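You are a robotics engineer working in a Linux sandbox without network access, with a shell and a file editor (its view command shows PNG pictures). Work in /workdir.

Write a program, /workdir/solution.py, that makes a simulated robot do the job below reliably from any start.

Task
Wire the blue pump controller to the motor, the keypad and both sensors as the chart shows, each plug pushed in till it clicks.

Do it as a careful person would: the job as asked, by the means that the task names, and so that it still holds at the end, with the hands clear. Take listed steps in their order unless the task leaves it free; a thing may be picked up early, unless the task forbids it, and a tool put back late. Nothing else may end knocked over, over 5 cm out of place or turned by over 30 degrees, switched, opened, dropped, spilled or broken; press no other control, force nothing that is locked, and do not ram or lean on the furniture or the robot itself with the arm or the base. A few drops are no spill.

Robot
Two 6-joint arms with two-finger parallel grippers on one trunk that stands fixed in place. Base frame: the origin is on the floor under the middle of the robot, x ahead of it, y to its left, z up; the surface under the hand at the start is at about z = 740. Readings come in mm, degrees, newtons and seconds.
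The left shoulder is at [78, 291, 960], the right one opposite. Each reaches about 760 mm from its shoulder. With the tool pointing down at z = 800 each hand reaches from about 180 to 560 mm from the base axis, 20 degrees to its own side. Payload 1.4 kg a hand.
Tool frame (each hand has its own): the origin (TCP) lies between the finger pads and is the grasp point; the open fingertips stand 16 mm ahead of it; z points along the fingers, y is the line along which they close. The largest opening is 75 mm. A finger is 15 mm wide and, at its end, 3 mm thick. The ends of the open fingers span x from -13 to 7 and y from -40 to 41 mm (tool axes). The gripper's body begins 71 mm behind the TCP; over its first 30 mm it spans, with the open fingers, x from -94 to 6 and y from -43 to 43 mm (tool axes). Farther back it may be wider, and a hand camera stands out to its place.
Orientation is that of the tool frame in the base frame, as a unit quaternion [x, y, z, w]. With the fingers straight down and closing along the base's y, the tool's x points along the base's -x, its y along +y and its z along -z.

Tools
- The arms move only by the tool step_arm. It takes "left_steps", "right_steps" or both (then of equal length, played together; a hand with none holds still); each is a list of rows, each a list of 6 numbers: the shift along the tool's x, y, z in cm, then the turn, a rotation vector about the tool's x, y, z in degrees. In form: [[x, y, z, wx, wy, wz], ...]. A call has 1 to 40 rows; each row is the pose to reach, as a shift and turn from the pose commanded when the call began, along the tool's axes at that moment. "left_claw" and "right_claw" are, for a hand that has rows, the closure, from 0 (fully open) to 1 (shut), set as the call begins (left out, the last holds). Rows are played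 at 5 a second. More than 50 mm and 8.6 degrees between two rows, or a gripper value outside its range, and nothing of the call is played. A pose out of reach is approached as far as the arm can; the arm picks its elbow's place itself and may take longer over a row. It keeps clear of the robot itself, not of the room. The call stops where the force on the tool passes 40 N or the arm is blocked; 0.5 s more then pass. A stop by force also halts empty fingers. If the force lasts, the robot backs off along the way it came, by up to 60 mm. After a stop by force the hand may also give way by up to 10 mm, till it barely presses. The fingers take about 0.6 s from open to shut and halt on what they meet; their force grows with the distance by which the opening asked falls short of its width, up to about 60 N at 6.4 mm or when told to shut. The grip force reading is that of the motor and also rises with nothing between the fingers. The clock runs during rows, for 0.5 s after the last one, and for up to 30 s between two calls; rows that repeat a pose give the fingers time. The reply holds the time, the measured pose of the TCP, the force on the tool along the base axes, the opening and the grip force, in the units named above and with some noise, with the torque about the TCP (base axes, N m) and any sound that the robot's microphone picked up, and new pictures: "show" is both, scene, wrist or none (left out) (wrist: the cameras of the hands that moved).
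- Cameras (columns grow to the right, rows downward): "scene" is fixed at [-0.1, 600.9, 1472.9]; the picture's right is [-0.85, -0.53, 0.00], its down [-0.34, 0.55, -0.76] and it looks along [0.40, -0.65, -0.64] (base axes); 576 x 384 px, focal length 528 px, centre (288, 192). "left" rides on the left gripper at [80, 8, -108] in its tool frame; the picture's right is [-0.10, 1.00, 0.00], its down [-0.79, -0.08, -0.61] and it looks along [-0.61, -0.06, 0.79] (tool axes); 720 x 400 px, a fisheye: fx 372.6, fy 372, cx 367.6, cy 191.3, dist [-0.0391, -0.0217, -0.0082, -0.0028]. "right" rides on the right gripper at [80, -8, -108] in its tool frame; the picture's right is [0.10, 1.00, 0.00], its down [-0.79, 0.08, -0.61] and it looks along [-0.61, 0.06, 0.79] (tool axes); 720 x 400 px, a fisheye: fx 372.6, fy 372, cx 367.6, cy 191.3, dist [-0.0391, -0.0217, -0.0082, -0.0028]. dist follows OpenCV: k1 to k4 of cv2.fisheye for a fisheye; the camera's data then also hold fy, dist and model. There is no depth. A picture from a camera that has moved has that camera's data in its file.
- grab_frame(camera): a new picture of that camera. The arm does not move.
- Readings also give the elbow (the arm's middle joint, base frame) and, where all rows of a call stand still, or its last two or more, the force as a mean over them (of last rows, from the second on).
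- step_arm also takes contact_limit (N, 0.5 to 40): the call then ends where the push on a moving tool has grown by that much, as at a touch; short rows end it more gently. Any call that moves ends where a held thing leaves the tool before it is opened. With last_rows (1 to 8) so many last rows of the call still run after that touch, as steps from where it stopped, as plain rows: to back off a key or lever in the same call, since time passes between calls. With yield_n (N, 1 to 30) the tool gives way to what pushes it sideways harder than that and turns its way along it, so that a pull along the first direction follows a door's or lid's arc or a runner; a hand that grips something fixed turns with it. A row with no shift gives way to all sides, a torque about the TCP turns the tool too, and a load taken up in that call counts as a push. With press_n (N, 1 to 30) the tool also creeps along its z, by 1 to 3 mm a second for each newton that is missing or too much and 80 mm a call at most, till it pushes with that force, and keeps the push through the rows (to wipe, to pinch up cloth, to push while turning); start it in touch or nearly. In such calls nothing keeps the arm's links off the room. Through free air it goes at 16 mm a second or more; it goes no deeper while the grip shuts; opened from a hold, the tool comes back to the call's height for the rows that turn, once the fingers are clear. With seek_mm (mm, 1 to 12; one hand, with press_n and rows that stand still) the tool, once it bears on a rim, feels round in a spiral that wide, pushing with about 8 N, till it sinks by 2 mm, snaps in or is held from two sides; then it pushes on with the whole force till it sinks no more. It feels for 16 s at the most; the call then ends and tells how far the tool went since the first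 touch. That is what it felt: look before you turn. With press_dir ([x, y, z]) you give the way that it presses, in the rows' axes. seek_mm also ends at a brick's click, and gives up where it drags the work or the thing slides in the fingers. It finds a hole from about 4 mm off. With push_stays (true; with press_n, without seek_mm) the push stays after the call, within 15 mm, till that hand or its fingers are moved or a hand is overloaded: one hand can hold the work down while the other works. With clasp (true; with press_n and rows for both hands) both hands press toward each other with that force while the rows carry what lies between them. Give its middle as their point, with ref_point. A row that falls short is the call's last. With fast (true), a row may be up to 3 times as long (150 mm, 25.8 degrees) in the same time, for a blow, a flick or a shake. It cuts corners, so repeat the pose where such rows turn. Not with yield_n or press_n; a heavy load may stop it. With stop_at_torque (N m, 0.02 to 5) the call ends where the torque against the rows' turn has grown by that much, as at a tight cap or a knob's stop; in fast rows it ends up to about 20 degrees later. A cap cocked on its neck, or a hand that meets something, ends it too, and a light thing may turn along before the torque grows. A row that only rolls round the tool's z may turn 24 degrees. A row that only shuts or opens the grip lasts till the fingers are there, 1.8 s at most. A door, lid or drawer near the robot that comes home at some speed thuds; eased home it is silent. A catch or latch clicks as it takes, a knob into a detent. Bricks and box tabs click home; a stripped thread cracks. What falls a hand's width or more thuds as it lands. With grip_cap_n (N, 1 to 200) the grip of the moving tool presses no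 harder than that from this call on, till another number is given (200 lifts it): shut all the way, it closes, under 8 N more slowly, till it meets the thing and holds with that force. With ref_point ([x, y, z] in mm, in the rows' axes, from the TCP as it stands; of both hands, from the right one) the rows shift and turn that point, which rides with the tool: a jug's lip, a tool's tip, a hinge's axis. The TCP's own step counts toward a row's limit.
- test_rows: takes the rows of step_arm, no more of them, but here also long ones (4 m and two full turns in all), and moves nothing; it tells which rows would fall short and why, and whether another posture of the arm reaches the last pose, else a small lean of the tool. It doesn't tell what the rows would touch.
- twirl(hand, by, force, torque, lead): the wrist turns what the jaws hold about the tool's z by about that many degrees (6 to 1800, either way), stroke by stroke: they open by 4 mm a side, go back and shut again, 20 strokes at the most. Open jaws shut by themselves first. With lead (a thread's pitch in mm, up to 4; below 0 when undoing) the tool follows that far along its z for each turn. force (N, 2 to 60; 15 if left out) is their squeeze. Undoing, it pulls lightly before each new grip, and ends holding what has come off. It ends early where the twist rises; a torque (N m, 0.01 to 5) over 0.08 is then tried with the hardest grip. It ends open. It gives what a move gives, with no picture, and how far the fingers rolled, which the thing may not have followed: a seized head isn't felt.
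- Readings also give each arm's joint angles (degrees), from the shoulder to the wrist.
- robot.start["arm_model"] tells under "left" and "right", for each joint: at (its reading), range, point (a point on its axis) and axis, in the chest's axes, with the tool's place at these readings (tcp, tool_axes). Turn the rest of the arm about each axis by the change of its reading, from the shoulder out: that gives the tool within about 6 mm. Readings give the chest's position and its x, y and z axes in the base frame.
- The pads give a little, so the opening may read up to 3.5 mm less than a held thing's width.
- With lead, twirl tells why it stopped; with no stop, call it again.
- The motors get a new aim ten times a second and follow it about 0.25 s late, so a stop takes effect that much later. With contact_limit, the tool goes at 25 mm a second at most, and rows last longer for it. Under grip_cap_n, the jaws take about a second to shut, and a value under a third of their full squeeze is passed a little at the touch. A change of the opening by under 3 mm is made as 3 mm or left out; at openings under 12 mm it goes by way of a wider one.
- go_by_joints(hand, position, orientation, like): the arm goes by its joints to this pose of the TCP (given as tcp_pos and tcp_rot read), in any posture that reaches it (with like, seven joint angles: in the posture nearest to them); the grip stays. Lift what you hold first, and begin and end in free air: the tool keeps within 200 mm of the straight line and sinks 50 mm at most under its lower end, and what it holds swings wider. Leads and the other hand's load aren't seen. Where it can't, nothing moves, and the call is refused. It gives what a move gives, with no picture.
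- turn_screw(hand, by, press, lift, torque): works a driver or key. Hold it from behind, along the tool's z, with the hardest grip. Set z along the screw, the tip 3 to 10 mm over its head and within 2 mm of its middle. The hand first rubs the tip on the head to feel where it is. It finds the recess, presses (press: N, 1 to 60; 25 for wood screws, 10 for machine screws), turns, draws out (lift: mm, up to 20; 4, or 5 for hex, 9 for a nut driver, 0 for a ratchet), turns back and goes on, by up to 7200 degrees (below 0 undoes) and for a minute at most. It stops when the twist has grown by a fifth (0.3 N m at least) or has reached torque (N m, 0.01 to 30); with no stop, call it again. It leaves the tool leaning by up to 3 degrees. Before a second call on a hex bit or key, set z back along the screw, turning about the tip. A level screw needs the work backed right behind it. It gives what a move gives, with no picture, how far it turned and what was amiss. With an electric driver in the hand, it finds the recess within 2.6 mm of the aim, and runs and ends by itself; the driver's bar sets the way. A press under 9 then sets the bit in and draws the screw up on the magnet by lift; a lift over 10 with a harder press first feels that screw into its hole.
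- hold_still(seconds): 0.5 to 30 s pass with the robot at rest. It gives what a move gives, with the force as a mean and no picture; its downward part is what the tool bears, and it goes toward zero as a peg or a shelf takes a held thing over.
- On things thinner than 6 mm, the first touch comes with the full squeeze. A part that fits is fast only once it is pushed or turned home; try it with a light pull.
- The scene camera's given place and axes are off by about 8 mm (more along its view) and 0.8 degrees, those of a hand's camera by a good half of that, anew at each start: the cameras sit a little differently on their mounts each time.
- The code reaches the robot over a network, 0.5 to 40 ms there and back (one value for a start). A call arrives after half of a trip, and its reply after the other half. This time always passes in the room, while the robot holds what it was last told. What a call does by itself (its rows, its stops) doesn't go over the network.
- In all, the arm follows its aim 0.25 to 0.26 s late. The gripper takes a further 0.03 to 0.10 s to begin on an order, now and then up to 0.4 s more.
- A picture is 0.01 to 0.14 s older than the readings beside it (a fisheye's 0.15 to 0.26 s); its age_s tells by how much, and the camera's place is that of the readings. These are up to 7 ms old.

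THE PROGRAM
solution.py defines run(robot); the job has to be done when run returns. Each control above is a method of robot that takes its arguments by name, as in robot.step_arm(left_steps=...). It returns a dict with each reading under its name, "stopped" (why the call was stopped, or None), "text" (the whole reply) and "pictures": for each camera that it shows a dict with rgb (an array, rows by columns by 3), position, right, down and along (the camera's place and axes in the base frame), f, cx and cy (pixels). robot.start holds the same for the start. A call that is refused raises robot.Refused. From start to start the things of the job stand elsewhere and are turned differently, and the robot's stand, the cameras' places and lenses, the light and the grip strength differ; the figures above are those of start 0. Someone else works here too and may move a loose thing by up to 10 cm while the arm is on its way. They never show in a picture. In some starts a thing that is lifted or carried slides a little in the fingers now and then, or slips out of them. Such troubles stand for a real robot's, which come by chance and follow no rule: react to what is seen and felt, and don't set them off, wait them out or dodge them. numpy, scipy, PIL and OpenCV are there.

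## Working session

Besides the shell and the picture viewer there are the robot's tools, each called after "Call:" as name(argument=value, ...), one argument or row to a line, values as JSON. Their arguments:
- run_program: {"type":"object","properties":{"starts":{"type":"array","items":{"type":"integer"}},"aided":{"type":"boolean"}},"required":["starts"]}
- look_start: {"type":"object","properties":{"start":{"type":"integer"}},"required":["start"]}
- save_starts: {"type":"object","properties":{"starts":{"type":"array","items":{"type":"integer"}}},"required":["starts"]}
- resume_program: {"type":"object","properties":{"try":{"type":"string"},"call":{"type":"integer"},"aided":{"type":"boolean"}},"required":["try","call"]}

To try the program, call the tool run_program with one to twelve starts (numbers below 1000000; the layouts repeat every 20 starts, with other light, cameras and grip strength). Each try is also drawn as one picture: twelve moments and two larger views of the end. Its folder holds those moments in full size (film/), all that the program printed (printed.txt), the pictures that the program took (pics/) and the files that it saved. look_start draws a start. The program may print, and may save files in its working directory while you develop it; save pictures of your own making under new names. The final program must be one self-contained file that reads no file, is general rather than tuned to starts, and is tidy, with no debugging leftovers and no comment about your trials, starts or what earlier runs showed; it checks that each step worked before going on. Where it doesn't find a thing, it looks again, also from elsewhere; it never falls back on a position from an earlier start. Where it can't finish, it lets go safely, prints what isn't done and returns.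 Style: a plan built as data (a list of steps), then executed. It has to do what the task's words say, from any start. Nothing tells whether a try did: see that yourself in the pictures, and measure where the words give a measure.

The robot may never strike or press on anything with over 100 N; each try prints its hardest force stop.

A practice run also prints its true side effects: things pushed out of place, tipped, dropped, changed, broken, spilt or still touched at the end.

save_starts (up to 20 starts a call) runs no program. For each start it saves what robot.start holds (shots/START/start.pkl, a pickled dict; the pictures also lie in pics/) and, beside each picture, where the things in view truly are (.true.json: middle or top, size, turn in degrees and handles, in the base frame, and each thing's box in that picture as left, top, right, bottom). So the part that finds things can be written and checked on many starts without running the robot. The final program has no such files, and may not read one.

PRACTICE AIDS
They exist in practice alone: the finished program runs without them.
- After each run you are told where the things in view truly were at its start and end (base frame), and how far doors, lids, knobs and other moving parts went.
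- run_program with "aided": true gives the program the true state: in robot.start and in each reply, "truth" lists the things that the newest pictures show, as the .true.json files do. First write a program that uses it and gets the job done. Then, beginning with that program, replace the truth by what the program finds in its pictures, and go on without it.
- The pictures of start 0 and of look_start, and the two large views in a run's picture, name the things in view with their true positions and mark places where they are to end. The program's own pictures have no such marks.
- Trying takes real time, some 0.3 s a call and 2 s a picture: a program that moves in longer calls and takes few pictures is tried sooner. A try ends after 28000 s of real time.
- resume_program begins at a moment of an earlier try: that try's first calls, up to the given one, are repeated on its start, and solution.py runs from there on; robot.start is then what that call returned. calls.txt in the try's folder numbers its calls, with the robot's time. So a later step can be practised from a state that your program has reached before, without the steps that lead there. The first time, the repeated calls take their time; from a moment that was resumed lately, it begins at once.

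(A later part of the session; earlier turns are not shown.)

```bash
cd /workdir; ls; wc -l src/*; cat build.sh; ls runs | tail -30
```

```text
build.sh
dev.py
lib0.py
mont.py
old
pics
pv.py
runs
shots
solution.py
src
start0
t1.py
t10.py
t11.py
t12.py
t13.py
t14.py
t15.py
t16.py
t17.py
t18.py
t19.py
t2.py
t20.py
t21.py
t22.py
t23.py
t24.py
t25.py
t26.py
t27.py
t28.py
t29.py
t3.py
t30.py
t31.py
t4.py
t5.py
t6.py
t7.py
t8.py
t9.py
tmp
vis0.py
  213 src/a_geom.py
  270 src/b_things.py
  199 src/c_arm.py
  165 src/d_survey.py
  134 src/e_room.py
  500 src/f_job.py
   50 src/g_plan.py
   62 src/z_dev.py
 1593 total
#!/bin/bash
# build.sh [final | log.pkl ncalls]
cd /workdir
if [ "$1" = final ]; then cat src/[a-y]_*.py | grep -v '  # dev$' > solution.py
else cat src/[a-z]_*.py > solution.py
 if [ -n "$1" ]; then sed -i "s|^_REPLAY = None|_REPLAY = ('/workdir/runs/$1/log.pkl', $2)|" solution.py; fi
fi
python3 -c "import ast;ast.parse(open('solution.py').read())"
018_start0
018_start13
018_start2
018_start8
019_start13
020_start12
020_start13
020_start15
020_start17
020_start19
020_start3
021_start0
022_start13
022_start19
022_start3
022_start6
023_start1
023_start18
023_start3
023_start4
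023_start7
023_start8
024_start0
024_start10
024_start11
024_start14
024_start16
024_start2
024_start5
024_start9
```

```bash
cd /workdir; cat src/a_geom.py src/b_things.py
```

```text
"""Wires the pump controller to the motor, the keypad and both sensors.

The hand cameras find the sockets and, on the way, calibrate the arms against them. Each plug is
found on the mat, taken from behind with a leaning hand, measured in the grip, lined up with its
socket and pushed in till it clicks.

Lengths are in mm, angles in degrees, forces in N. Poses are 4 x 4 matrices.
"""
from dataclasses import dataclass, replace
from functools import cached_property
from itertools import product

import cv2
import numpy as np
from scipy.ndimage import gaussian_filter1d
from scipy.spatial.transform import Rotation


# ---------------------------------------------------------------- geometry

def pose(position=(0, 0, 0), rotation=None):
    T = np.eye(4)
    T[:3, 3] = position
    if rotation is not None:
        T[:3, :3] = rotation
    return T


def inverse(T):
    return pose(-T[:3, :3].T @ T[:3, 3], T[:3, :3].T)


def apply(T, points):
    return np.asarray(points, float) @ T[:3, :3].T + T[:3, 3]


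def turn(x=0.0, y=0.0, z=0.0):
    return pose(rotation=cv2.Rodrigues(np.radians([x, y, z]))[0])


def shift(x=0.0, y=0.0, z=0.0):
    return pose((x, y, z))


def from_vector(v):
    """The pose for a shift and a rotation vector."""
    return shift(*v[:3]) @ turn(*v[3:])


def to_vector(T):
    return np.r_[T[:3, 3], Rotation.from_matrix(T[:3, :3]).as_rotvec(degrees=True)]


def heading(T):
    """The direction of a pose's x axis, seen from above."""
    return float(np.degrees(np.arctan2(T[1, 0], T[0, 0])))


def level(T):
    """The upright pose with the same place and heading."""
    return shift(*T[:3, 3]) @ turn(z=heading(T))


def wrap(angle):
    return (angle + 180) % 360 - 180


def unit(v):
    return v / (np.linalg.norm(v, axis=-1, keepdims=True) + 1e-12)


def solve(residuals, x, mean, information, scale):
    """One robust Gauss-Newton step under a Gaussian prior. Gives the state and its information."""
    r = residuals(x)
    J = np.array([(residuals(x + 1e-3 * e) - r) / 1e-3 for e in np.eye(len(x))]).T
    w = 1 / (1 + (r / scale) ** 2)
    H = information + J.T @ (J * w[:, None])
    return x - np.linalg.solve(H, J.T @ (w * r) + information @ (x - mean)), H


# ---------------------------------------------------------------- pictures

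@dataclass
class Outline:
    """Points on a thing's visible lines, in its own frame. Where width is 0 the line is an edge
    whose colour mix rises toward `across`; else it is a bar of that width, bright in the mix."""
    points: np.ndarray
    along: np.ndarray
    across: np.ndarray
    mix: np.ndarray
    width: np.ndarray

    @staticmethod
    def of(lines):
        """From lines given as (start, end, across, mix, width, number of points)."""
        rows = []
        for a, b, across, mix, width, count in lines:
            way = np.subtract(b, a, dtype=float)
            points = a + np.outer((np.arange(count) + 0.5) / count, way)
            rows.append(np.hstack([points, np.tile([*unit(way), *across, *mix, width], (count, 1))]))
        rows = np.vstack(rows)
        return Outline(rows[:, :3], rows[:, 3:6], rows[:, 6:9], rows[:, 9:12], rows[:, 12])

    def part(self, chosen):
        return Outline(*(column[chosen] for column in vars(self).values()))


@dataclass
class Match:
    """Where an outline's points were found in a picture."""
    points: np.ndarray
    pixels: np.ndarray
    normals: np.ndarray
    share: float

    def errors(self, picture, T):
        return ((picture.project(apply(T, self.points)) - self.pixels) * self.normals).sum(1)


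class Picture:
    """A picture of a hand's fisheye camera. Poses passed in are in the camera's frame."""

    def __init__(self, data):
        self.rgb = np.asarray(data["rgb"], np.float32)
        self.focal = np.array([data["f"], data["fy"]])
        self.centre = np.array([data["cx"], data["cy"]])
        self.dist = np.asarray(data["dist"])
        axes = np.array([data["right"], data["down"], data["along"]]).T
        self.read_pose = pose(data["position"], Rotation.from_matrix(axes).as_matrix())

    @cached_property
    def masks(self):
        return colour_masks(self.rgb)

    @cached_property
    def smooth(self):
        return cv2.GaussianBlur(self.rgb, (0, 0), 1.0)

    def radius(self, angle):
        k, a = self.dist, angle * angle
        return angle * (1 + a * (k[0] + a * (k[1] + a * (k[2] + a * k[3]))))

    def project(self, points):
        r = np.hypot(points[..., 0], points[..., 1]) + 1e-9
        angle = np.minimum(np.arctan2(r, points[..., 2]), 1.3)
        return points[..., :2] * (self.radius(angle) / r)[..., None] * self.focal + self.centre

    def contains(self, pixels, margin=4):
        size = np.array(self.rgb.shape[1::-1])
        return (((pixels > margin) & (pixels < size - margin)).all(-1)
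                & (np.linalg.norm(pixels - self.centre, axis=-1) < 345))

    def sample(self, pixels, image=None, method=cv2.INTER_LINEAR):
        flat = np.ascontiguousarray(pixels, np.float32).reshape(len(pixels), -1, 2)
        image = self.rgb if image is None else image
        values = cv2.remap(image, flat, None, method, borderMode=cv2.BORDER_REPLICATE)
        return values.reshape(pixels.shape[:-1] + image.shape[2:])

    def draw(self, outline, T):
        """An outline's pixels, its normals there and the half widths of its bars."""
        points, R = apply(T, outline.points), T[:3, :3]
        pixels = self.project(points)
        tangent = self.project(points + 0.1 * outline.along @ R.T) - pixels
        normals = unit(tangent[:, ::-1] * [-1, 1])
        scale = ((self.project(points + 0.1 * outline.across @ R.T) - pixels) * normals).sum(1) * 10
        return pixels, normals * np.sign(scale)[:, None], outline.width * abs(scale) / 2

    def search(self, outline, T, span):
        """The shift in pixels, up to span, at which the outline fits best."""
        pixels, normals, half = self.draw(outline, T)
        steps = np.arange(-span, span + 1.0)
        shifts = np.stack(np.meshgrid(steps, steps), -1).reshape(-1, 2)

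        def value(offset):
            at = (pixels + normals * offset[:, None])[:, None] + shifts
            return (self.sample(at, self.smooth) * outline.mix[:, None]).sum(-1)

        above, below = value(half + 2), value(-half - 2)
        response = np.where(half[:, None] > 0, value(half * 0) - np.maximum(above, below), above - below)
        score = np.tanh(response[self.contains(pixels)] / 40).sum(0)
        return shifts[np.argmax(score - 0.02 * np.linalg.norm(shifts, axis=1))]

    def match(self, outline, T, reach, offset=(0, 0), colour=None):
        """Finds the outline's lines within reach pixels of where the pose puts them.
        With a colour, edges count for little where that colour goes on outside them."""
        pixels, normals, half = self.draw(outline, T)
        pixels = pixels + offset
        step, pad = 0.25, np.ceil(min(half.max(), 12) + 4)
        line = np.arange(-reach - pad, reach + pad + 0.01, step)
        profile = self.sample(pixels[:, None] + normals[:, None] * line[:, None], method=cv2.INTER_CUBIC)
        slope = gaussian_filter1d((profile * outline.mix[:, None]).sum(-1), 3.2, order=1) / step
        places = np.arange(-reach, reach + 0.01, step)
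        rows = np.arange(len(pixels))

        def slope_at(at):
            index = np.stack(np.broadcast_arrays((at - line[0]) / step, rows[:, None]), -1)
            return self.sample(index, slope.astype(np.float32))

        flank = np.where(half > 0, np.maximum(half, 1.2), 0)[:, None]
        rise, fall = slope_at(places - flank), -slope_at(places + flank)
        score = np.where(flank > 0, np.sqrt(rise.clip(0) * fall.clip(0)), rise)
        peaks = np.zeros_like(score)
        peaks[:, 1:-1] = score[:, 1:-1] * (score[:, 1:-1] >= np.maximum(score[:, :-2], score[:, 2:]))
        if colour:
            outside = pixels[:, None] + normals[:, None] * (places - 2.5)[:, None]
            peaks *= 1 - 0.85 * self.sample(outside, self.masks[colour])
        best = peaks.argmax(1)
        found = (peaks.max(1) > 5) & self.contains(pixels) & ((half == 0) | (half > 0.8))
        best = best.clip(1, len(places) - 2)
        a, b, c = (score[rows, best + i] for i in (-1, 0, 1))
        at = places[best] + step * 0.5 * (a - c) / np.minimum(a - 2 * b + c, -1e-6)
        return Match(outline.points[found], (pixels + normals * at[:, None])[found], normals[found],
                     float((found & (abs(at) < 1)).mean()))


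# ---------------------------------------------------------------- the equipment

TABLE = 740.0
SOCKET_HEIGHT = 45.0
PLUG_LENGTH = 32.0              # of a plug's body, without nose and sleeve
SLEEVE_LENGTH = 10.0
CORNER = 2.0                    # radius of a plug's edges


@dataclass(frozen=True)
class Lead:
    width: float
    height: float
    nose: float
    keyed: bool
    plug_mix: tuple
    frame_mix: tuple


LEADS = {
    "red": Lead(22, 16, 12, True, (1, -0.8, -0.2), (1, -0.5, -0.3)),
    "yellow": Lead(16, 14, 12, True, (1, 0, -1), (0.6, 0.5, -0.6)),
    "blue": Lead(14, 14, 10, False, (-0.3, -0.9, 1.2), (-0.5, -0.2, 1)),
    "white": Lead(14, 14, 10, False, (0.6, -0.2, 0.4), (0.33, 0.33, 0.33)),
}


@dataclass(frozen=True)
class Device:
    sockets: dict               # colour of a socket's frame: its place to the left of the middle
    frame: tuple                # half width and half height of the frames
    foot: float                 # half length of the straight part of the lower front edge
    bulk: tuple                 # its blocks: where each begins behind the front, its half width and its top


DEVICES = {
    "controller": Device({"yellow": 72, "red": 24, "white": -24, "blue": -72}, (16.5, 13.5), 92, ((0, 98, 33),)),
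    "motor": Device({"red": 0}, (16.1, 13.1), 20, ((0, 29, 33), (28, 75, 68))),
    "keypad": Device({"yellow": 0}, (16.4, 13.3), 26, ((0, 32, 42),)),
    "pressure sensor": Device({"blue": 0}, (15.8, 12.8), 18, ((0, 24, 36),)),
    "flow sensor": Device({"white": 0}, (15.8, 12.8), 18, ((0, 24, 36),)),
}
FRAME_BAR = 3.0
CONTROLLER_TOP = 31.6           # above the sockets
FOOT = 43.5                     # how far below the sockets the rounded lower edges are seen
MAT_MIX = (-0.3, 1.1, 0)
FINGER_HULL = ((7, -1.5, 18), (7, 5, 18), (-6, -1.5, 18), (7, 28, -38), (-30, 36, -45), (-45, -1.5, -25), (7, -1.5, -50))
PALM = (6, 0, -45)


def device_outline(name):
    """A device's front; x points into it, and the origin is level with its sockets."""
    device = DEVICES[name]
    (w, h), foot = device.frame, device.foot
    lines = [((0, -foot, -FOOT), (0, foot, -FOOT), (0, 0, -1), MAT_MIX, 0, int(foot / 2.5))]
    if name == "controller":
        lines.append(((0, -foot, CONTROLLER_TOP), (0, foot, CONTROLLER_TOP), (0, 0, 1), (0, 0.5, 0.5), 0, 30))
    for colour, y in device.sockets.items():
        mix = LEADS[colour].frame_mix
        for s in (-1, 1):
            lines.append(((0, y - w + 2.5, s * h), (0, y + w - 2.5, s * h), (0, 0, 1), mix, FRAME_BAR, 12))
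            lines.append(((0, y + s * w, 2.5 - h), (0, y + s * w, h - 2.5), (0, 1, 0), mix, FRAME_BAR, 10))
    return Outline.of(lines)


def finger_outline(opening):
    """The ends of both fingers as the hand's camera sees them, in the tool's frame."""
    lines = []
    for s in (-1, 1):
        for a, b, across, count in (((6.15, 0.7, 16), (6.15, 2.5, 16), (0, 0, 1), 5),
                                    ((6.15, 3.2, 14), (6.15, 7.05, -8), (0, s, 0), 14),
                                    ((5.15, 0, 15.5), (-4, 0, 15.7), (0, -s, 0), 7),
                                    ((-6, 0, 14), (-15, 0, 4), (0, -s, 0), 7)):
            a, b = ((x, s * (opening / 2 + y), z) for x, y, z in (a, b))
            lines.append((a, b, across, MAT_MIX, 0, count))
    return Outline.of(lines)


def plug_corners(colour, inset=0.0):
    lead = LEADS[colour]
    half = np.array([PLUG_LENGTH, lead.width, lead.height]) / 2 - inset
    return np.array([(x, y, z) for x in (-1, 1) for y in (-1, 1) for z in (-1, 1)]) * half


def plug_hull(colour, T, margin):
    """The corners of a box round a plug at T, with its nose and its sleeve."""
    corners = plug_corners(colour, -margin)
    corners[:, 0] += np.where(corners[:, 0] > 0, LEADS[colour].nose, -SLEEVE_LENGTH)
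    return apply(T, corners)


def plug_outline(colour, T):
    """The rim of a plug's body as the camera sees it at the pose T; x points to the nose."""
    eye = inverse(T)[:3, 3]
    corners = plug_corners(colour, CORNER)
    edges = np.array([(i, i + bit) for i in range(8) for bit in (1, 2, 4) if not i & bit])
    a, b = corners[edges.T]
    out = unit(np.cross(a - eye, b - eye))
    out *= np.sign((out * a).sum(1))[:, None]
    on_rim = ((corners - a[:, None]) * out[:, None]).sum(2).max(1) < 1e-6
    counts = np.linalg.norm(np.cross(b - a, unit(a - eye)), axis=1).astype(int).clip(2)
    return Outline.of([(a[i] + CORNER * out[i], b[i] + CORNER * out[i], -out[i], LEADS[colour].plug_mix, 0, counts[i])
                       for i in np.flatnonzero(on_rim)])


def colourfulness(rgb):
    """How much of each lead's colour the pixels hold."""
    r, g, b = np.moveaxis(rgb, -1, 0)
    low, high = rgb.min(-1), rgb.max(-1)
    return {"red": r - np.maximum(g, b), "yellow": np.minimum(r, g) - b,
            "blue": b - np.maximum(r, 0.8 * g), "white": 1.5 * low - 0.5 * high}


def colour_masks(rgb):
    """The pixels that show each lead's colour, the black of the sleeves and the green mat."""
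    rgb = cv2.GaussianBlur(rgb, (0, 0), 0.8)
    r, g, b = np.moveaxis(rgb, -1, 0)
    green = (g > 1.15 * r) & (g > 1.05 * b) & (g > 40)
    mat_r, mat_g, _ = np.median(rgb[green], axis=0) if green.any() else (80, 120, 90)
    low, high = rgb.min(-1), rgb.max(-1)
    pale = 1 - 0.45 * (1 - mat_r / mat_g)
    masks = {"red": (r > 1.5 * g) & (r > 1.45 * b) & (r > 0.4 * mat_g),
             "yellow": (np.minimum(r, g) > 1.4 * b) & (g > 0.66 * r) & (r > 0.9 * g) & (r > 0.7 * mat_g),
             "blue": (b > 1.28 * g) & (b > 1.5 * r) & (b > 0.45 * mat_g),
             "white": (r > pale * g) & (low > 0.76 * high) & (low > 0.7 * mat_g),
             "black": (high < 0.62 * mat_g) & (g < 1.2 * r + 4),
             "mat": (r < pale * g) & (b < 1.05 * g) & (g > 0.4 * mat_g)}
    return {name: mask.astype(np.float32) for name, mask in masks.items()}


def find_frames(picture, camera):
    """The coloured frames of the sockets in a picture, as (colour, place)."""
    ty, tz = np.meshgrid(np.arange(-24.0, 25), np.arange(-19.0, 20))
    templates = [np.clip(2 - abs(np.maximum(abs(ty) - 16.3, abs(tz - slope * ty) - 13.3)), 0, 1).astype(np.float32)
                 for slope in (-0.1, 0, 0.1)]
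    y, z = np.meshgrid(camera[1, 3] - np.arange(-330.0, 330), TABLE + SOCKET_HEIGHT - np.arange(-55.0, 55))
    hits = []
    for x in camera[0, 3] + np.geomspace(130, 400, 26):
        wall = np.stack([np.full_like(y, x), y, z], -1)
        front = picture.sample(picture.project(apply(inverse(camera), wall)))
        for colour, amount in colourfulness(front).items():
            for template in templates:
                likeness = cv2.matchTemplate(amount, template, cv2.TM_CCOEFF_NORMED)
                plain = template - template.mean()
                likeness[cv2.matchTemplate(amount, plain / (plain ** 2).sum(), cv2.TM_CCORR) < 20] = 0
                peaks = (likeness > 0.68) & (likeness == cv2.dilate(likeness, np.ones((15, 15))))
                hits += [(likeness[i, j], colour, wall[i + 19, j + 24]) for i, j in zip(*np.nonzero(peaks))]
    frames = []
    for _, colour, place in sorted(hits, key=lambda hit: -hit[0]):
        way = unit(place - camera[:3, 3])
        if all(np.linalg.norm(way - unit(other - camera[:3, 3])) > 0.05 for _, other in frames):
            frames.append((colour, place))
    return frames


def fit_plug(picture, colour, parent, guess, spread, span, noise=0.7):
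    """Fits a plug's body to a picture. `parent` is the pose, seen from the camera, of the frame that
    the guess is given in; `spread` tells how far the guess may be off, in the plug's axes, and `noise`
    how far the rim may be, in pixels.
    Gives the plug's pose in that frame and the share of its rim that was found there."""
    def seen(x):
        return parent @ guess @ from_vector(x)

    x, information = np.zeros(6), np.diag(1 / np.square(spread, dtype=float))
    offset = picture.search(plug_outline(colour, seen(x)), seen(x), span)
    for turn_number, reach in enumerate((5, 4, 3, 2, 2)):
        first = turn_number == 0
        match = picture.match(plug_outline(colour, seen(x)), seen(x), reach, offset * first, colour)
        if len(match.points) < 8:
            return guess, 0.0
        for scale in (100 if first else 4, 2):
            x, _ = solve(lambda v: match.errors(picture, seen(v)) / noise, x, np.zeros(6), information, scale)
    return guess @ from_vector(x), picture.match(plug_outline(colour, seen(x)), seen(x), 2, colour=colour).share


def body_likeness(picture, colour, T):
    """How well a plug's colour fills its rim, and ends there, at the pose T seen from the camera."""
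    rim, inward, _ = picture.draw(plug_outline(colour, T), T)
    margin = 1.5 * max(1, picture.focal[0] / np.linalg.norm(T[:3, 3]))
    inside, outside = (picture.sample(rim + inward * margin * s, picture.masks[colour]).mean() for s in (1, -1))
    return float(inside - outside)


def tail_likeness(picture, colour, T):
    """How well a black sleeve and a cord bear out which end of a plug at T is its rear."""
    behind = np.r_[np.linspace(4, 8, 5), np.linspace(3, 11, 5) + SLEEVE_LENGTH] + PLUG_LENGTH / 2
    pixels = picture.project(apply(T, np.outer(behind, (-1, 0, 0))))
    around = pixels[5:, None] + [(-1, 0), (1, 0), (0, -1), (0, 1)]
    return float(picture.sample(pixels[:5], picture.masks["black"]).mean()
                 + picture.sample(around, picture.masks[colour]).max(1).mean()) / 2


@dataclass
class Plug:
    """A plug that lies on the mat."""
    colour: str
    pose: np.ndarray
    score: float

    @property
    def place(self):
        return self.pose[:3, 3]

    @property
    def on_edge(self):
        return abs(self.pose[2, 2]) < 0.7


def lying_pose(colour, place, yaw, on_edge):
    lead = LEADS[colour]
    z = TABLE + (lead.width if on_edge else lead.height) / 2
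    return shift(place[0], place[1], z) @ turn(z=yaw) @ turn(x=90 * on_edge)


def turned_round(T):
    return shift(*T[:3, 3]) @ turn(z=180) @ shift(*-T[:3, 3]) @ T


def plug_seeds(picture, camera, colour, front):
    """Places on the mat, short of x = front, where a picture shows a patch of a plug's colour and size."""
    lead, cell, (eye_x, eye_y, eye_z) = LEADS[colour], 1.5, camera[:3, 3]
    sight = min(2.2 * (eye_z - TABLE) + 80, 420)
    x, y = np.meshgrid(np.arange(min(eye_x - sight, front - 10), front, cell), np.arange(eye_y - sight, eye_y + sight, cell))
    mat = np.stack([x, y, np.full_like(x, TABLE + lead.height / 2)], -1)
    pixels = picture.project(apply(inverse(camera), mat))
    plan = (picture.sample(pixels, picture.masks[colour]) > 0.5) & picture.contains(pixels) & (np.hypot(x - eye_x, y - eye_y) < sight)
    bodies = cv2.morphologyEx(plan.astype(np.uint8), cv2.MORPH_OPEN, cv2.getStructuringElement(cv2.MORPH_ELLIPSE, (7, 7)))
    count, labels, stats, _ = cv2.connectedComponentsWithStats(bodies)
    seeds = []
    for label in range(1, count):
        area = stats[label, cv2.CC_STAT_AREA] * cell ** 2
        if 220 < area < 5000:
            patch = mat[labels == label]
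            middle = patch.mean(0)
            seeds.append(middle)
            if area > 1.7 * PLUG_LENGTH * lead.width:
                axes = np.linalg.svd(patch - middle, full_matrices=False)[2]
                seeds += [patch[(patch - middle) @ axis * s > 0].mean(0) for axis in axes[:2] for s in (-1, 1)]
    return seeds


def find_plugs(picture, camera, colour, front):
    """The plugs of one colour that a picture shows on the mat, the surest first."""
    view, plugs = inverse(camera), []

    def merit(T):
        corners = picture.project(apply(view @ T, plug_corners(colour, 2.5)))
        return picture.sample(corners, picture.masks[colour]).mean() + tail_likeness(picture, colour, view @ T)

    for seed in plug_seeds(picture, camera, colour, front):
        yaw = max(range(0, 360, 10), key=lambda angle: merit(lying_pose(colour, seed, angle, False)))
        for on_edge in {False, LEADS[colour].keyed}:
            T, share = fit_plug(picture, colour, view, lying_pose(colour, seed, yaw, on_edge),
                                (6, 1.5, 6, 2, 10, 3) if on_edge else (6, 6, 1.5, 2, 3, 10), 3)
            tail, T = max(((tail_likeness(picture, colour, view @ U), U) for U in (T, turned_round(T))),
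                          key=lambda pair: pair[0])
            body = body_likeness(picture, colour, view @ T)
            if share > 0.5 and body > 0.55 and tail > 0.3:
                plugs.append(Plug(colour, T, share + body + 0.5 * tail - 0.1 * on_edge))
    return distinct(plugs)


def distinct(plugs):
    kept = []
    for plug in sorted(plugs, key=lambda p: -p.score):
        if all(np.linalg.norm(plug.place - other.place) > 13 for other in kept):
            kept.append(plug)
    return kept
```

```bash
cd /workdir; cat src/c_arm.py src/d_survey.py
```

```text
# ---------------------------------------------------------------- the arms

JOINTS = [0, 1, 3, 4, 5, 6]                                 # the readings that are real joints
LAG_UP = np.array([0.2, 0.66, 0.3, 0.25, 0.3, 0.26])        # how far friction makes each joint trail its command
LAG_DOWN = np.array([0.2, 0.66, 0.52, 0.38, 0.3, 0.26])
STIFFNESS = np.array([80, 80, 80, 10, 10, 10])              # N m for a radian
MAX_LAG = np.array([0.7, 1.4, 1.25, 1.9, 1.9, 1.3])         # bounds the push of a move that meets something
PLAY = 0.13                                                 # of the first joint, to either side
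MIN_ELBOW = 19.0
FULL_OPENING = 75.0
STAND_FRONT, STAND_TOP = 169.0, 856.0                       # the robot keeps its hands out of its stand


class Trouble(Exception):
    """A step didn't work."""


def hand_pose(x, y, z, yaw, lean):
    """A tool that points down, leans forward and faces the way yaw."""
    return shift(x, y, z) @ turn(z=yaw) @ turn(y=180 - lean)


def hand_corners(opening):
    """The outermost points of the fingers and the camera, in the tool's frame."""
    fingers = [(x, s * (opening / 2 + y), z) for x, y, z in ((7, 4, 16), (7, 30, -62), (-89, 30, -55)) for s in (-1, 1)]
    return fingers + list(product((98,), (-22, 22), (-125, -95)))


def facing(T):
    """The yaw of a tool's pose."""
    return wrap(heading(T) + 180)


def between(start, end, step, angle):
    """Poses along a straight move that begins and ends gently. The hand never faces backward on it."""
    way, swing = end[:3, 3] - start[:3, 3], facing(end) - facing(start)
    tilt = to_vector(inverse(turn(z=swing) @ start) @ end)[3:]
    count = int(np.pi / 2 * max(np.linalg.norm(way) / step, np.linalg.norm([swing, *tilt]) / angle)) + 1
    return [pose(start[:3, 3] + s * way, (turn(z=s * swing) @ start @ turn(*s * tilt))[:3, :3])
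            for s in (1 - np.cos(np.linspace(0, np.pi, count + 1)[1:])) / 2]


class Arm:
    """One arm. Poses passed in and out are true ones: the readings corrected by `error`."""

    def __init__(self, robot, side):
        self.robot, self.side, self.sign = robot, side, 1 if side == "left" else -1
        model, chest = robot.start["arm_model"][side], np.round(robot.start["chest position"])
        self.model_joints = np.array(model["at"])[JOINTS]
        self.limits = np.array(model["range"])[JOINTS]
        self.points = np.array(model["point"])[JOINTS] + chest
        self.axes = unit(np.array(model["axis"])[JOINTS])
        self.model_tool = pose(model["tcp"] + chest, Rotation.from_matrix(np.array(model["tool_axes"]).T).as_matrix())
        self.error = np.zeros(6)        # true joint angles less read ones
        self.play = 0.0
        self.joints = self.model_joints
        self.read(robot.start)
        self.command = self.joints
        self.adrift = False             # whether the robot's own command may differ from this one
        self.mount = inverse(self.forward(self.joints)) @ Picture(robot.start["pictures"][side]).read_pose

    def chain(self, joints):
        T, points, axes = np.eye(4), [], []
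        for point, axis, angle in zip(self.points, self.axes, joints - self.model_joints):
            points.append(apply(T, point))
            axes.append(T[:3, :3] @ axis)
            link = turn(*(axis * angle))
            link[:3, 3] = point - link[:3, :3] @ point
            T = T @ link
        return T @ self.model_tool, np.array(points), np.array(axes)

    def forward(self, joints):
        return self.chain(joints)[0]

    def jacobian(self, joints):
        """The tool's shift and turn, in the base's axes, for a degree of each joint."""
        T, points, axes = self.chain(joints)
        return np.vstack([np.radians(np.cross(axes, T[:3, 3] - points)).T, axes.T])

    def joints_for(self, T, near, spare=-2.0):
        """The joint angles that put the tool at T, so far within their limits, or None."""
        joints = np.array(near, float)
        for _ in range(30):
            now = self.forward(joints)
            miss = np.r_[T[:3, 3] - now[:3, 3], to_vector(T @ inverse(now))[3:]]
            if abs(miss).max() < 1e-3:
                read = joints - self.error
                free = ((read > self.limits[:, 0] + spare) & (read < self.limits[:, 1] - spare)).all()
                return joints if free and read[2] > MIN_ELBOW + spare else None
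            change = np.linalg.solve(self.jacobian(joints), miss)
            joints += change * min(1, 15 / abs(change).max())
        return None

    def reaches(self, *poses, opening=FULL_OPENING, elbow=0.0):
        """Whether the tool gets to all the poses, clear of the stand and with the elbow bent so far."""
        for T in poses:
            joints = self.joints_for(T, self.model_joints, 3) if abs(facing(T)) < 150 else None
            if joints is None or joints[2] - self.error[2] < elbow:
                return False
            x, _, z = apply(self.forward(joints - self.error), hand_corners(opening)).T
            if ((x < STAND_FRONT) & (z < STAND_TOP)).any():
                return False
        return True

    @property
    def true_joints(self):
        return self.joints + self.error + (self.play, 0, 0, 0, 0, 0)

    @property
    def tool(self):
        return self.forward(self.true_joints)

    @property
    def camera(self):
        return self.tool @ self.mount

    def read(self, reply):
        """Takes in a reply. The tool's place is read finer than the joints, so it refines them."""
        joints = np.array(reply[f"{self.side}_joint angles"])[JOINTS]
        J, miss = self.jacobian(joints)[:3], reply[f"{self.side}_tcp_pos"] - self.forward(joints)[:3, 3]
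        joints += J.T @ np.linalg.solve(J @ J.T + 8 * np.eye(3), miss)
        self.play = float(np.clip(self.play - (joints[0] - self.joints[0]), -PLAY, PLAY))
        self.joints, self.reply = joints, reply
        self.opening = reply[f"{self.side}_opening"]
        self.force = np.array(reply.get(f"{self.side}_mean force", reply[f"{self.side}_force"]))

    def send(self, commands, opening=None, look=False, **options):
        """Plays joint commands as rows. With look it gives a picture from the last."""
        if opening is not None:
            options[f"{self.side}_claw"] = float(np.clip(1 - opening / FULL_OPENING, 0, 1))
        path, stretch = [self.command], 3 if options.get("fast") else 1
        for joints in np.clip(commands + commands[-1:] * 2 * look, *self.limits.T):
            way = to_vector(inverse(self.forward(path[-1])) @ self.forward(joints))
            count = int(max(np.linalg.norm(way[:3]) / 45, np.linalg.norm(way[3:]) / 7.5) / stretch) + 1
            path += list(np.linspace(path[-1], joints, count + 1)[1:])
        for first in range(1, len(path), 40):
            part, origin = path[first:first + 40], inverse(self.forward(self.command))
            options[f"{self.side}_steps"] = [(to_vector(origin @ self.forward(joints)) / (10, 10, 10, 1, 1, 1)).tolist()
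                                             for joints in part]
            self.read(self.robot.step_arm(show="wrist" if look and first + 40 >= len(path) else "none", **options))
            self.command = part[-1]
            if self.reply["stopped"] or "out of reach" in self.reply["text"]:
                self.command, self.adrift = self.joints, True
                raise Trouble(f"the {self.side} arm stopped short: {self.reply['stopped'] or 'out of reach'}")
        return Picture(self.reply["pictures"][self.side]) if look else None

    def commands_along(self, poses):
        """Joint commands that lead through the poses, each ahead by what friction holds back.
        Poses on the way that are out of reach are left out."""
        commands, joints, play = [], self.true_joints, self.play
        lag = np.clip(self.command - self.joints, -MAX_LAG, MAX_LAG)
        for T in poses:
            aim = self.joints_for(T, joints)
            if aim is None:
                aim = self.joints_for(T, self.model_joints)
            if aim is None:
                if T is poses[-1]:
                    raise Trouble(f"the {self.side} arm doesn't reach {T[:3, 3].round()}")
                continue
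            change, joints = aim - joints, aim
            lag = np.clip(lag + 8 * change, np.minimum(lag, -LAG_DOWN), np.maximum(lag, LAG_UP))
            play = float(np.clip(play - 8 * change[0], -PLAY, PLAY))
            commands.append(joints - self.error - (play, 0, 0, 0, 0, 0) + lag)
        return commands

    def move(self, *waypoints, opening=None, step=30, look=False):
        """Goes through the waypoints in straight lines, by at most `step` a row."""
        poses = [self.tool]
        for T in waypoints:
            poses += between(poses[-1], T, step, step / 6)
        return self.send(self.commands_along(poses[1:]), opening, look)

    def windup(self, joints, point, force):
        """By how much the soft joints' commands must lead for a point of the tool to push with a force."""
        T, points, axes = self.chain(joints)
        torques = np.cross(axes, apply(T, point) - points) @ force / 1000
        return np.degrees(torques / STIFFNESS)

    def miss(self, T):
        return to_vector(inverse(T) @ self.tool)

    def settle(self, T, tolerance):
        """Corrects the tool's place where the readings put it too far from T."""
        for _ in range(3):
            if np.linalg.norm(self.miss(T)[:3]) > tolerance:
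                self.move(T, step=6)

    def restate(self):
        """In free air, gives the robot the command anew as a pose in the base's frame."""
        T = self.forward(self.command)
        self.read(self.robot.go_by_joints(hand=self.side, position=T[:3, 3].tolist(),
                                          orientation=Rotation.from_matrix(T[:3, :3]).as_quat().tolist(),
                                          like=np.insert(self.command, 2, 0).tolist()))
        self.adrift = False

    def hold(self, rows=1, opening=None, look=False):
        return self.send([self.command] * rows, opening, look)


# ---------------------------------------------------------------- where things truly are

JOINT_SPREAD = 2.0              # of the joints' errors that stay
SLACK_SPREAD = 0.12             # of those that change as the arm moves
MOUNT_SPREAD = (3, 3, 5.5, 0.3, 0.3, 0.3)
SIGHT = 380.0                   # farther devices are too small in a picture to be measured


def covered(picture, arm, shapes=()):
    """The pixels that the hand covers, or one of the convex shapes, given in the base's frame."""
    fingers = [apply(arm.tool, [(x, s * (arm.opening / 2 + y), z) for x, y, z in FINGER_HULL]) for s in (-1, 1)]
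    mask = np.zeros(picture.rgb.shape[:2], np.uint8)
    for shape in [*fingers, *shapes]:
        rim = picture.project(apply(inverse(arm.camera), shape)).astype(np.int32)
        cv2.fillConvexPoly(mask, cv2.convexHull(rim), 1)
    mask[int(picture.project(apply(inverse(arm.mount), PALM))[1]):] = 1
    return mask


class Survey:
    """A Kalman filter over the devices' places, the arms' joint errors and the cameras' mounts."""

    def __init__(self, arms):
        self.parts, spreads = {}, []
        for key, spread in ([(name, (300, 300, 0.5)) for name in DEVICES]
                            + [((arm.side, part), spread) for arm in arms for part, spread in
                               (("joints", [JOINT_SPREAD] * 6), ("slack", [SLACK_SPREAD] * 6), ("mount", MOUNT_SPREAD))]):
            self.parts[key] = slice(len(spreads), len(spreads) + len(spread))
            spreads += spread
        self.state = np.zeros(len(spreads))
        self.covariance = np.diag(np.square(spreads, dtype=float))
        yaws = [self.parts[name].start + 2 for name in DEVICES]
        self.covariance[np.ix_(yaws, yaws)] += 4.0 ** 2
        self.arms = arms
        self.given_mounts = {arm.side: arm.mount for arm in arms}
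        self.last_joints = {arm.side: arm.joints for arm in arms}
        self.found, self.occupied = set(), set()

    def device(self, name, state=None):
        x, y, yaw = (self.state if state is None else state)[self.parts[name]]
        return shift(x, y, TABLE + SOCKET_HEIGHT) @ turn(z=yaw)

    def socket(self, name, colour):
        """A socket's mouth; x points into it."""
        return self.device(name) @ shift(y=DEVICES[name].sockets[colour])

    def seat(self, name, colour):
        """The pose of a plug that is home."""
        return self.socket(name, colour) @ shift(x=-PLUG_LENGTH / 2)

    def mount(self, arm, state):
        return self.given_mounts[arm.side] @ from_vector(state[self.parts[arm.side, "mount"]])

    def joint_error(self, arm, state):
        return state[self.parts[arm.side, "joints"]] + state[self.parts[arm.side, "slack"]]

    def view(self, arm, state):
        """The base as the arm's camera sees it."""
        joints = arm.true_joints - arm.error + self.joint_error(arm, state)
        return inverse(arm.forward(joints) @ self.mount(arm, state))

    def adopt(self, state, information=None):
        self.state = state
        if information is not None:
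            self.covariance = np.linalg.inv(information)
        for arm in self.arms:
            arm.error, arm.mount = self.joint_error(arm, state), self.mount(arm, state)

    def age(self, arm):
        """Forgets the slack by as much as the arm has moved since its last picture."""
        kept = np.ones(len(self.state))
        kept[self.parts[arm.side, "slack"]] = 0.95 * np.exp(-abs(arm.joints - self.last_joints[arm.side]).max() / 15)
        self.covariance = self.covariance * np.outer(kept, kept) + np.diag((1 - kept ** 2) * SLACK_SPREAD ** 2)
        self.last_joints[arm.side] = arm.joints
        self.adopt(self.state * kept)

    def fit_mount(self, arm, picture):
        """Finds the camera's place on the hand from its view of the fingers. Gives whether it did."""
        outline, part = finger_outline(arm.opening), self.parts[arm.side, "mount"]
        prior, fits = np.diag(1 / np.square(MOUNT_SPREAD)), []

        def tool(v):
            return inverse(self.given_mounts[arm.side] @ from_vector(v))

        for depth in (-10, -5, 0, 5, 10):
            v = np.array([0, 0, depth, 0, 0, 0.0])
            offset = picture.search(outline, tool(v), 30)
            for scales, reach in (((100, 3), 4), ((3, 3), 4), ((3, 3), 3), ((3, 3), 3)):
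                match, offset = picture.match(outline, tool(v), reach, offset), (0, 0)
                for scale in scales if len(match.points) > 10 else ():
                    v, information = solve(lambda u: match.errors(picture, tool(u)) / 0.6, v, 0 * v, prior, scale)
            if match.share > 0.6:
                fits.append((match.share, v, information))
        if fits:
            _, self.state[part], information = max(fits, key=lambda fit: fit[0])
            self.covariance[part, part] = np.linalg.inv(information)
            self.adopt(self.state)
        return bool(fits)

    def discover(self, arm, picture):
        """Picks out devices by their sockets: the controller has four in a row, each other one has one.
        Gives whether the controller was in view."""
        frames = find_frames(picture, arm.camera)
        eye, sockets = arm.camera[:3, 3], DEVICES["controller"].sockets

        def row(seed_colour, seed):
            level = [(colour, place, eye + (place - eye) * (seed[0] - eye[0]) / (place[0] - eye[0]))
                     for colour, place in frames]
            return [("controller", colour, place) for colour, place, at in level
                    if np.linalg.norm(at - seed - (0, sockets[colour] - sockets[seed_colour], 0)) < 14]

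        sightings = max((row(*frame) for frame in frames), key=len, default=[])
        if len(sightings) < 3:
            return False
        middle = np.mean([place[1] - sockets[colour] for _, colour, place in sightings])
        for name, device in DEVICES.items():
            sightings += [(name, colour, place) for colour, place in frames if name != "controller"
                          and colour in device.sockets and abs(place[1] - middle) > 125][:1]
        pixels = picture.project(apply(inverse(arm.camera), [place for _, _, place in sightings]))
        for name, colour, place in sightings:
            if name not in self.found:
                self.state[self.parts[name]][:2] = place[0], place[1] - DEVICES[name].sockets[colour]
                self.found.add(name)

        def errors(state):
            places = [apply(self.device(name, state), (0, DEVICES[name].sockets[colour], 0)) for name, colour, _ in sightings]
            return (picture.project(apply(self.view(arm, state), places)) - pixels).ravel() / 2

        state, prior = self.state, np.linalg.inv(self.covariance)
        for scale in (100, 100, 10, 3):
            state, information = solve(errors, state, self.state, prior, scale)
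        self.adopt(state, information)
        return True

    def refine(self, arm, picture, held=()):
        """Fits the fronts of the known devices to a picture. Gives, for each, the share that was seen."""
        self.age(arm)
        outlines, offsets = {}, {}
        plugs = [apply(self.seat(name, colour), plug_corners(colour, -1.5)) for name, colour in self.occupied]
        hidden = covered(picture, arm, [*plugs, *held])
        for name in sorted(self.found):
            outline, T = device_outline(name), self.view(arm, self.state) @ self.device(name)
            pixels, eye = picture.draw(outline, T)[0], inverse(T)[:3, 3]
            visible = picture.contains(pixels) & (picture.sample(pixels, hidden, cv2.INTER_NEAREST) == 0)
            if visible.sum() > 15 and unit(eye)[0] < -0.45 and np.linalg.norm(eye) < SIGHT:
                outlines[name] = outline.part(visible)
                offsets[name] = picture.search(outlines[name], T, 9)
        state, prior, matches = self.state, np.linalg.inv(self.covariance), {}

        def errors(state):
            view = self.view(arm, state)
            return np.concatenate([match.errors(picture, view @ self.device(name, state)) for name, match in matches.items()])

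        for reach, scales in ((4, (5, 2)), (3, (1.5,)), (2, (1,))):
            view = self.view(arm, state)
            matches = {name: picture.match(outline, view @ self.device(name, state), reach, offsets.pop(name, (0, 0)))
                       for name, outline in outlines.items()}
            if sum(len(match.points) for match in matches.values()) < 15:
                return {}
            for scale in scales:
                state, information = solve(errors, state, self.state, prior, scale)
        self.adopt(state, information)
        return {name: match.share for name, match in matches.items()}
```

```bash
cd /workdir; cat src/e_room.py; cat src/g_plan.py src/z_dev.py
```

```text
# ---------------------------------------------------------------- room for the hand

FINGER_PARTS = (((6, 3, 16), (-6, 3, 15), (6, 7, -8), (-28, 10, -14)),          # x, thickness and z
                ((6, 7, -8), (-28, 10, -14), (6, 29, -62), (-55, 29, -55)))
LOW_GRIP = 18.0                 # the tool's height over the mat with the fingertips just clear of it
HIGH_GRIP = 21.5                # and with them clear of the cords
PAD_LENGTH = 22.0               # along which a leaning finger meets the plug
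GRIP_BACK = 8.0                 # of a leaning tool behind the middle of the plug's body
EASY_ELBOW = 36.0               # a straighter arm doesn't keep to its command closely enough for a grasp
CELL = 2.0                      # of the map of the mat


def solid(corners):
    """Points that fill the convex body with these corners."""
    a, b = np.array(list(corners), float)[np.array(np.triu_indices(8, 1))]
    return np.vstack([a + (b - a) * s for s in np.linspace(0, 1, 9)])


def hand_shape(arm, opening):
    """Points that fill the gripper and its camera, in the tool's frame."""
    fingers = [solid((x, s * (opening / 2 + y), z) for x, thickness, z in part for y in (0, thickness))
               for part in FINGER_PARTS for s in (-1, 1)]
    body = solid(product((-94, 6), (-45, 45), (-130, -71)))
    camera = apply(arm.mount, solid(product((-18, 18), (-18, 18), (-40, 4))))
    return np.vstack([*fingers, body, camera])


@dataclass
class Obstacle:
    """A block that reaches down to the table, and the distance to keep from it."""
    pose: np.ndarray
    xs: tuple
    half_width: float
    top: float
    margin: float

    def spare(self, points):
        x, y, z = apply(inverse(self.pose), points).T
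        outside = np.array([np.maximum(self.xs[0] - x, x - self.xs[1]), abs(y) - self.half_width, z - self.top])
        return np.linalg.norm(outside.clip(0), axis=0).min() - self.margin


def plug_obstacle(colour, T, cord=0):
    """A plug, with so much of its cord."""
    lead = LEADS[colour]
    ends = (-PLUG_LENGTH / 2 - SLEEVE_LENGTH - cord, PLUG_LENGTH / 2 + lead.nose)
    return Obstacle(level(T), ends, lead.width / 2, lead.height / 2, 3)


def fixed_obstacles(survey):
    """The devices and the plugs that are in them."""
    devices = [Obstacle(survey.device(name), (start, 200), half_width, top, 5)
               for name in survey.found for start, half_width, top in DEVICES[name].bulk]
    plugs = [plug_obstacle(colour, survey.seat(name, colour), 30) for name, colour in survey.occupied]
    return devices + plugs


def is_clear(points, obstacles, spare=0.0):
    return all(obstacle.spare(points) > spare for obstacle in obstacles)


class MatMap:
    """Where the pictures have shown bare mat before the devices, and where cords."""

    def __init__(self, controller):
        self.frame = controller @ shift(-360, -500, 2 - SOCKET_HEIGHT)
        x, y = np.meshgrid(np.arange(0, 356, CELL), np.arange(0, 1000, CELL))
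        self.places = apply(self.frame, np.stack([x, y, 0 * x], -1))
        self.bare, self.cords = np.zeros((2, *x.shape), np.float32)

    def update(self, arm, picture, plugs):
        """Takes in a picture, but for what the hand and the plugs hide."""
        places = apply(inverse(arm.camera), self.places)
        pixels = picture.project(places)
        in_view = picture.contains(pixels) & (np.linalg.norm(places, axis=-1) < SIGHT)
        past_hand, seen = (in_view & (picture.sample(pixels, covered(picture, arm, shapes), cv2.INTER_NEAREST) == 0)
                           for shapes in ([], [plug_hull(plug.colour, plug.pose, 1.5) for plug in plugs]))
        coloured = np.max([picture.masks[colour] for colour in LEADS], axis=0)
        self.bare[seen] = picture.sample(pixels, picture.masks["mat"])[seen]
        self.cords[past_hand] = (picture.sample(pixels, coloured) * seen)[past_hand]

    def patch(self, layer, T, xs, half_width):
        """A layer's cells in a rectangle round the pose T."""
        x, y = np.meshgrid(np.arange(*xs, CELL), np.arange(-half_width, half_width + 1, CELL))
        cells = apply(inverse(self.frame) @ level(T), np.stack([x, y, 0 * x], -1))[..., :2] / CELL
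        return cv2.remap(layer, cells.astype(np.float32), None, cv2.INTER_LINEAR)

    def is_bare(self, colour, T):
        """Whether a plug at T would lie on bare mat, with room for the fingers."""
        return self.patch(self.bare, T, (-28, 29), LEADS[colour].width / 2 + 16).mean() > 0.98

    def cord_under(self, grasp, T):
        """Whether the fingers would catch a cord as they take a plug at T."""
        middle = -3 if grasp.lean else -grasp.back
        return self.patch(self.cords, T, (middle - 11, middle + 12), grasp.opening / 2 + 4).sum() > 4


@dataclass
class Grasp:
    """A way to take a plug that lies on the mat."""
    arm: Arm
    opening: float
    lean: float = 0.0           # forward, along the plug
    back: float = 0.0           # of the tool behind the middle of the plug's body
    roll: float = 0.0           # about the plug's length
    skew: float = 0.0           # about the vertical

    def tool(self, T, above=0.0):
        """The tool's pose for a plug at T, or on the way there."""
        height = TABLE + (LOW_GRIP if self.lean else HIGH_GRIP) - T[2, 3]
        height += self.opening / 2 * np.radians(abs(self.roll))
        return level(T) @ turn(x=self.roll) @ hand_pose(-self.back, 0, height + above, self.skew, self.lean)

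    def grip(self, T):
        """The pose that the plug will have in the tool's frame."""
        return squared(inverse(self.tool(T)) @ T)

    def has_room(self, T, obstacles, spare=0.0):
        return is_clear(apply(self.tool(T), hand_shape(self.arm, self.opening)), obstacles, spare)

    def fits(self, T, obstacles, spare=0.0):
        return (self.has_room(T, obstacles, spare)
                and self.arm.reaches(self.tool(T), self.tool(T, 70), opening=self.opening, elbow=EASY_ELBOW))


def squared(grip):
    """A plug's pose in the tool's frame once the flat fingers have centred it and turned it square."""
    side = 1 + np.argmax(abs(grip[1, 1:3]))
    axes = grip[:3, :3] * [[1], [0], [1]]
    axes[:, side] = (0, np.sign(grip[1, side]), 0)
    u, _, v = np.linalg.svd(axes)
    return pose(grip[:3, 3] * (1, 0, 1), u @ v)


# ---------------------------------------------------------------- the plan

CHART = {"yellow": "keypad", "blue": "pressure sensor", "red": "motor", "white": "flow sensor"}
OUTER_LEADS, INNER_LEADS = ("white", "red"), ("blue", "yellow")
ATTEMPTS = 5


@dataclass
class Step:
    goal: str
    action: object
    arguments: tuple


def make_plan():
    """The outer leads are closed last, so that no plug has to be fetched from under a fixed cord."""
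    def plug_in(colour, name):
        return Step(f"plug the {colour} lead into the {name}", Job.connect, (name, colour))

    sides = ("left", "right")
    plan = [Step(f"find the devices with the {side} hand", Job.learn_devices, (side,)) for side in sides]
    for colour in OUTER_LEADS:
        plan += [plug_in(colour, CHART[colour]), Step(f"put the other {colour} plug aside", Job.put_aside, (colour,))]
    for colour in INNER_LEADS:
        plan += [plug_in(colour, CHART[colour]), plug_in(colour, "controller")]
    plan += [plug_in(colour, "controller") for colour in reversed(OUTER_LEADS)]
    plan += [Step(f"see that the {colour} plug is home in the {name}", Job.connect, (name, colour))
             for colour in ("white", "blue", "yellow", "red") for name in (CHART[colour], "controller")]
    return plan + [Step(f"take the {side} hand clear", Job.park, (side,)) for side in sides]


def carry_out(job, step):
    """Tries a step until it works. Gives whether it did."""
    print("STEP", step.goal)  # dev
    for _ in range(ATTEMPTS):
        try:
            job.make_safe()
            step.action(job, *step.arguments)
            return True
        except (Trouble, job.robot.Refused) as trouble:
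            print(f"Couldn't {step.goal}: {trouble}")
    return False


def run(robot):
    job = Job(robot)
    undone = [step.goal for step in make_plan() if not carry_out(job, step)]
    print("Not done: " + "; ".join(undone) if undone else "All four leads are plugged in.")


# ---- development only
import pickle as _pickle, os as _os, traceback as _tb
np.set_printoptions(precision=2, suppress=True, linewidth=200)
_REPLAY = None


class _Logged:
    def __init__(self, robot):
        self._robot, self.Refused = robot, robot.Refused
        self._old = _pickle.load(open(_REPLAY[0], "rb"))[:_REPLAY[1] + 1] if _REPLAY else [("start", {}, robot.start)]
        self.log = [self._old[0]]
        self.start = self._old[0][2]

    def __getattr__(self, name):
        def call(**k):
            n = len(self.log)
            reply = self._old[n][2] if n < len(self._old) else getattr(self._robot, name)(**k)
            self.log.append((name, k, reply))
            return reply
        return call


def truth(arm, hold):
    c = [t for t in arm.reply.get("truth", []) if t["name"] == hold.colour + " plug"]
    if not c:
        return ""
    t = min(c, key=lambda t: np.linalg.norm(np.array(t["centre"]) - hold.pose[:3, 3]))
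    return t["centre"], t["yaw"], t["tilt"]


_N = [0]


def dump(job, plug):
    m = job.mat
    im = np.dstack([m.cords * 255, m.bare * 120 + m.cords * 255, m.cords * 255]).clip(0, 255).astype(np.uint8)
    for p, col in [(q, (255, 128, 0)) for q in job.loose] + [(plug, (0, 0, 255))]:
        c = apply(inverse(m.frame), plug_hull(p.colour, p.pose, 0))[:, :2] / CELL
        cv2.polylines(im, [cv2.convexHull(c.round().astype(np.int32))], True, col)
    cv2.imwrite(f"map{_N[0]():03d}.png", im.transpose(1, 0, 2)[::-1, ::-1])


_run = run


def run(robot):
    global print
    logged = _Logged(robot)
    _N[0] = lambda: len(logged.log) - 1
    import builtins
    out = open("out.txt", "w")
    def print(*a):
        builtins.print(f"[{len(logged.log) - 1}]", *a, file=out, flush=True)
        if str(a[0]).startswith(("Couldn't", "Not done", "All four", "Letting", "Traceback")):
            builtins.print(f"[{len(logged.log) - 1}]", *a)
    try:
        _run(logged)
    except Exception:
        print(_tb.format_exc())
    _pickle.dump(logged.log, open("log.pkl", "wb"))
```

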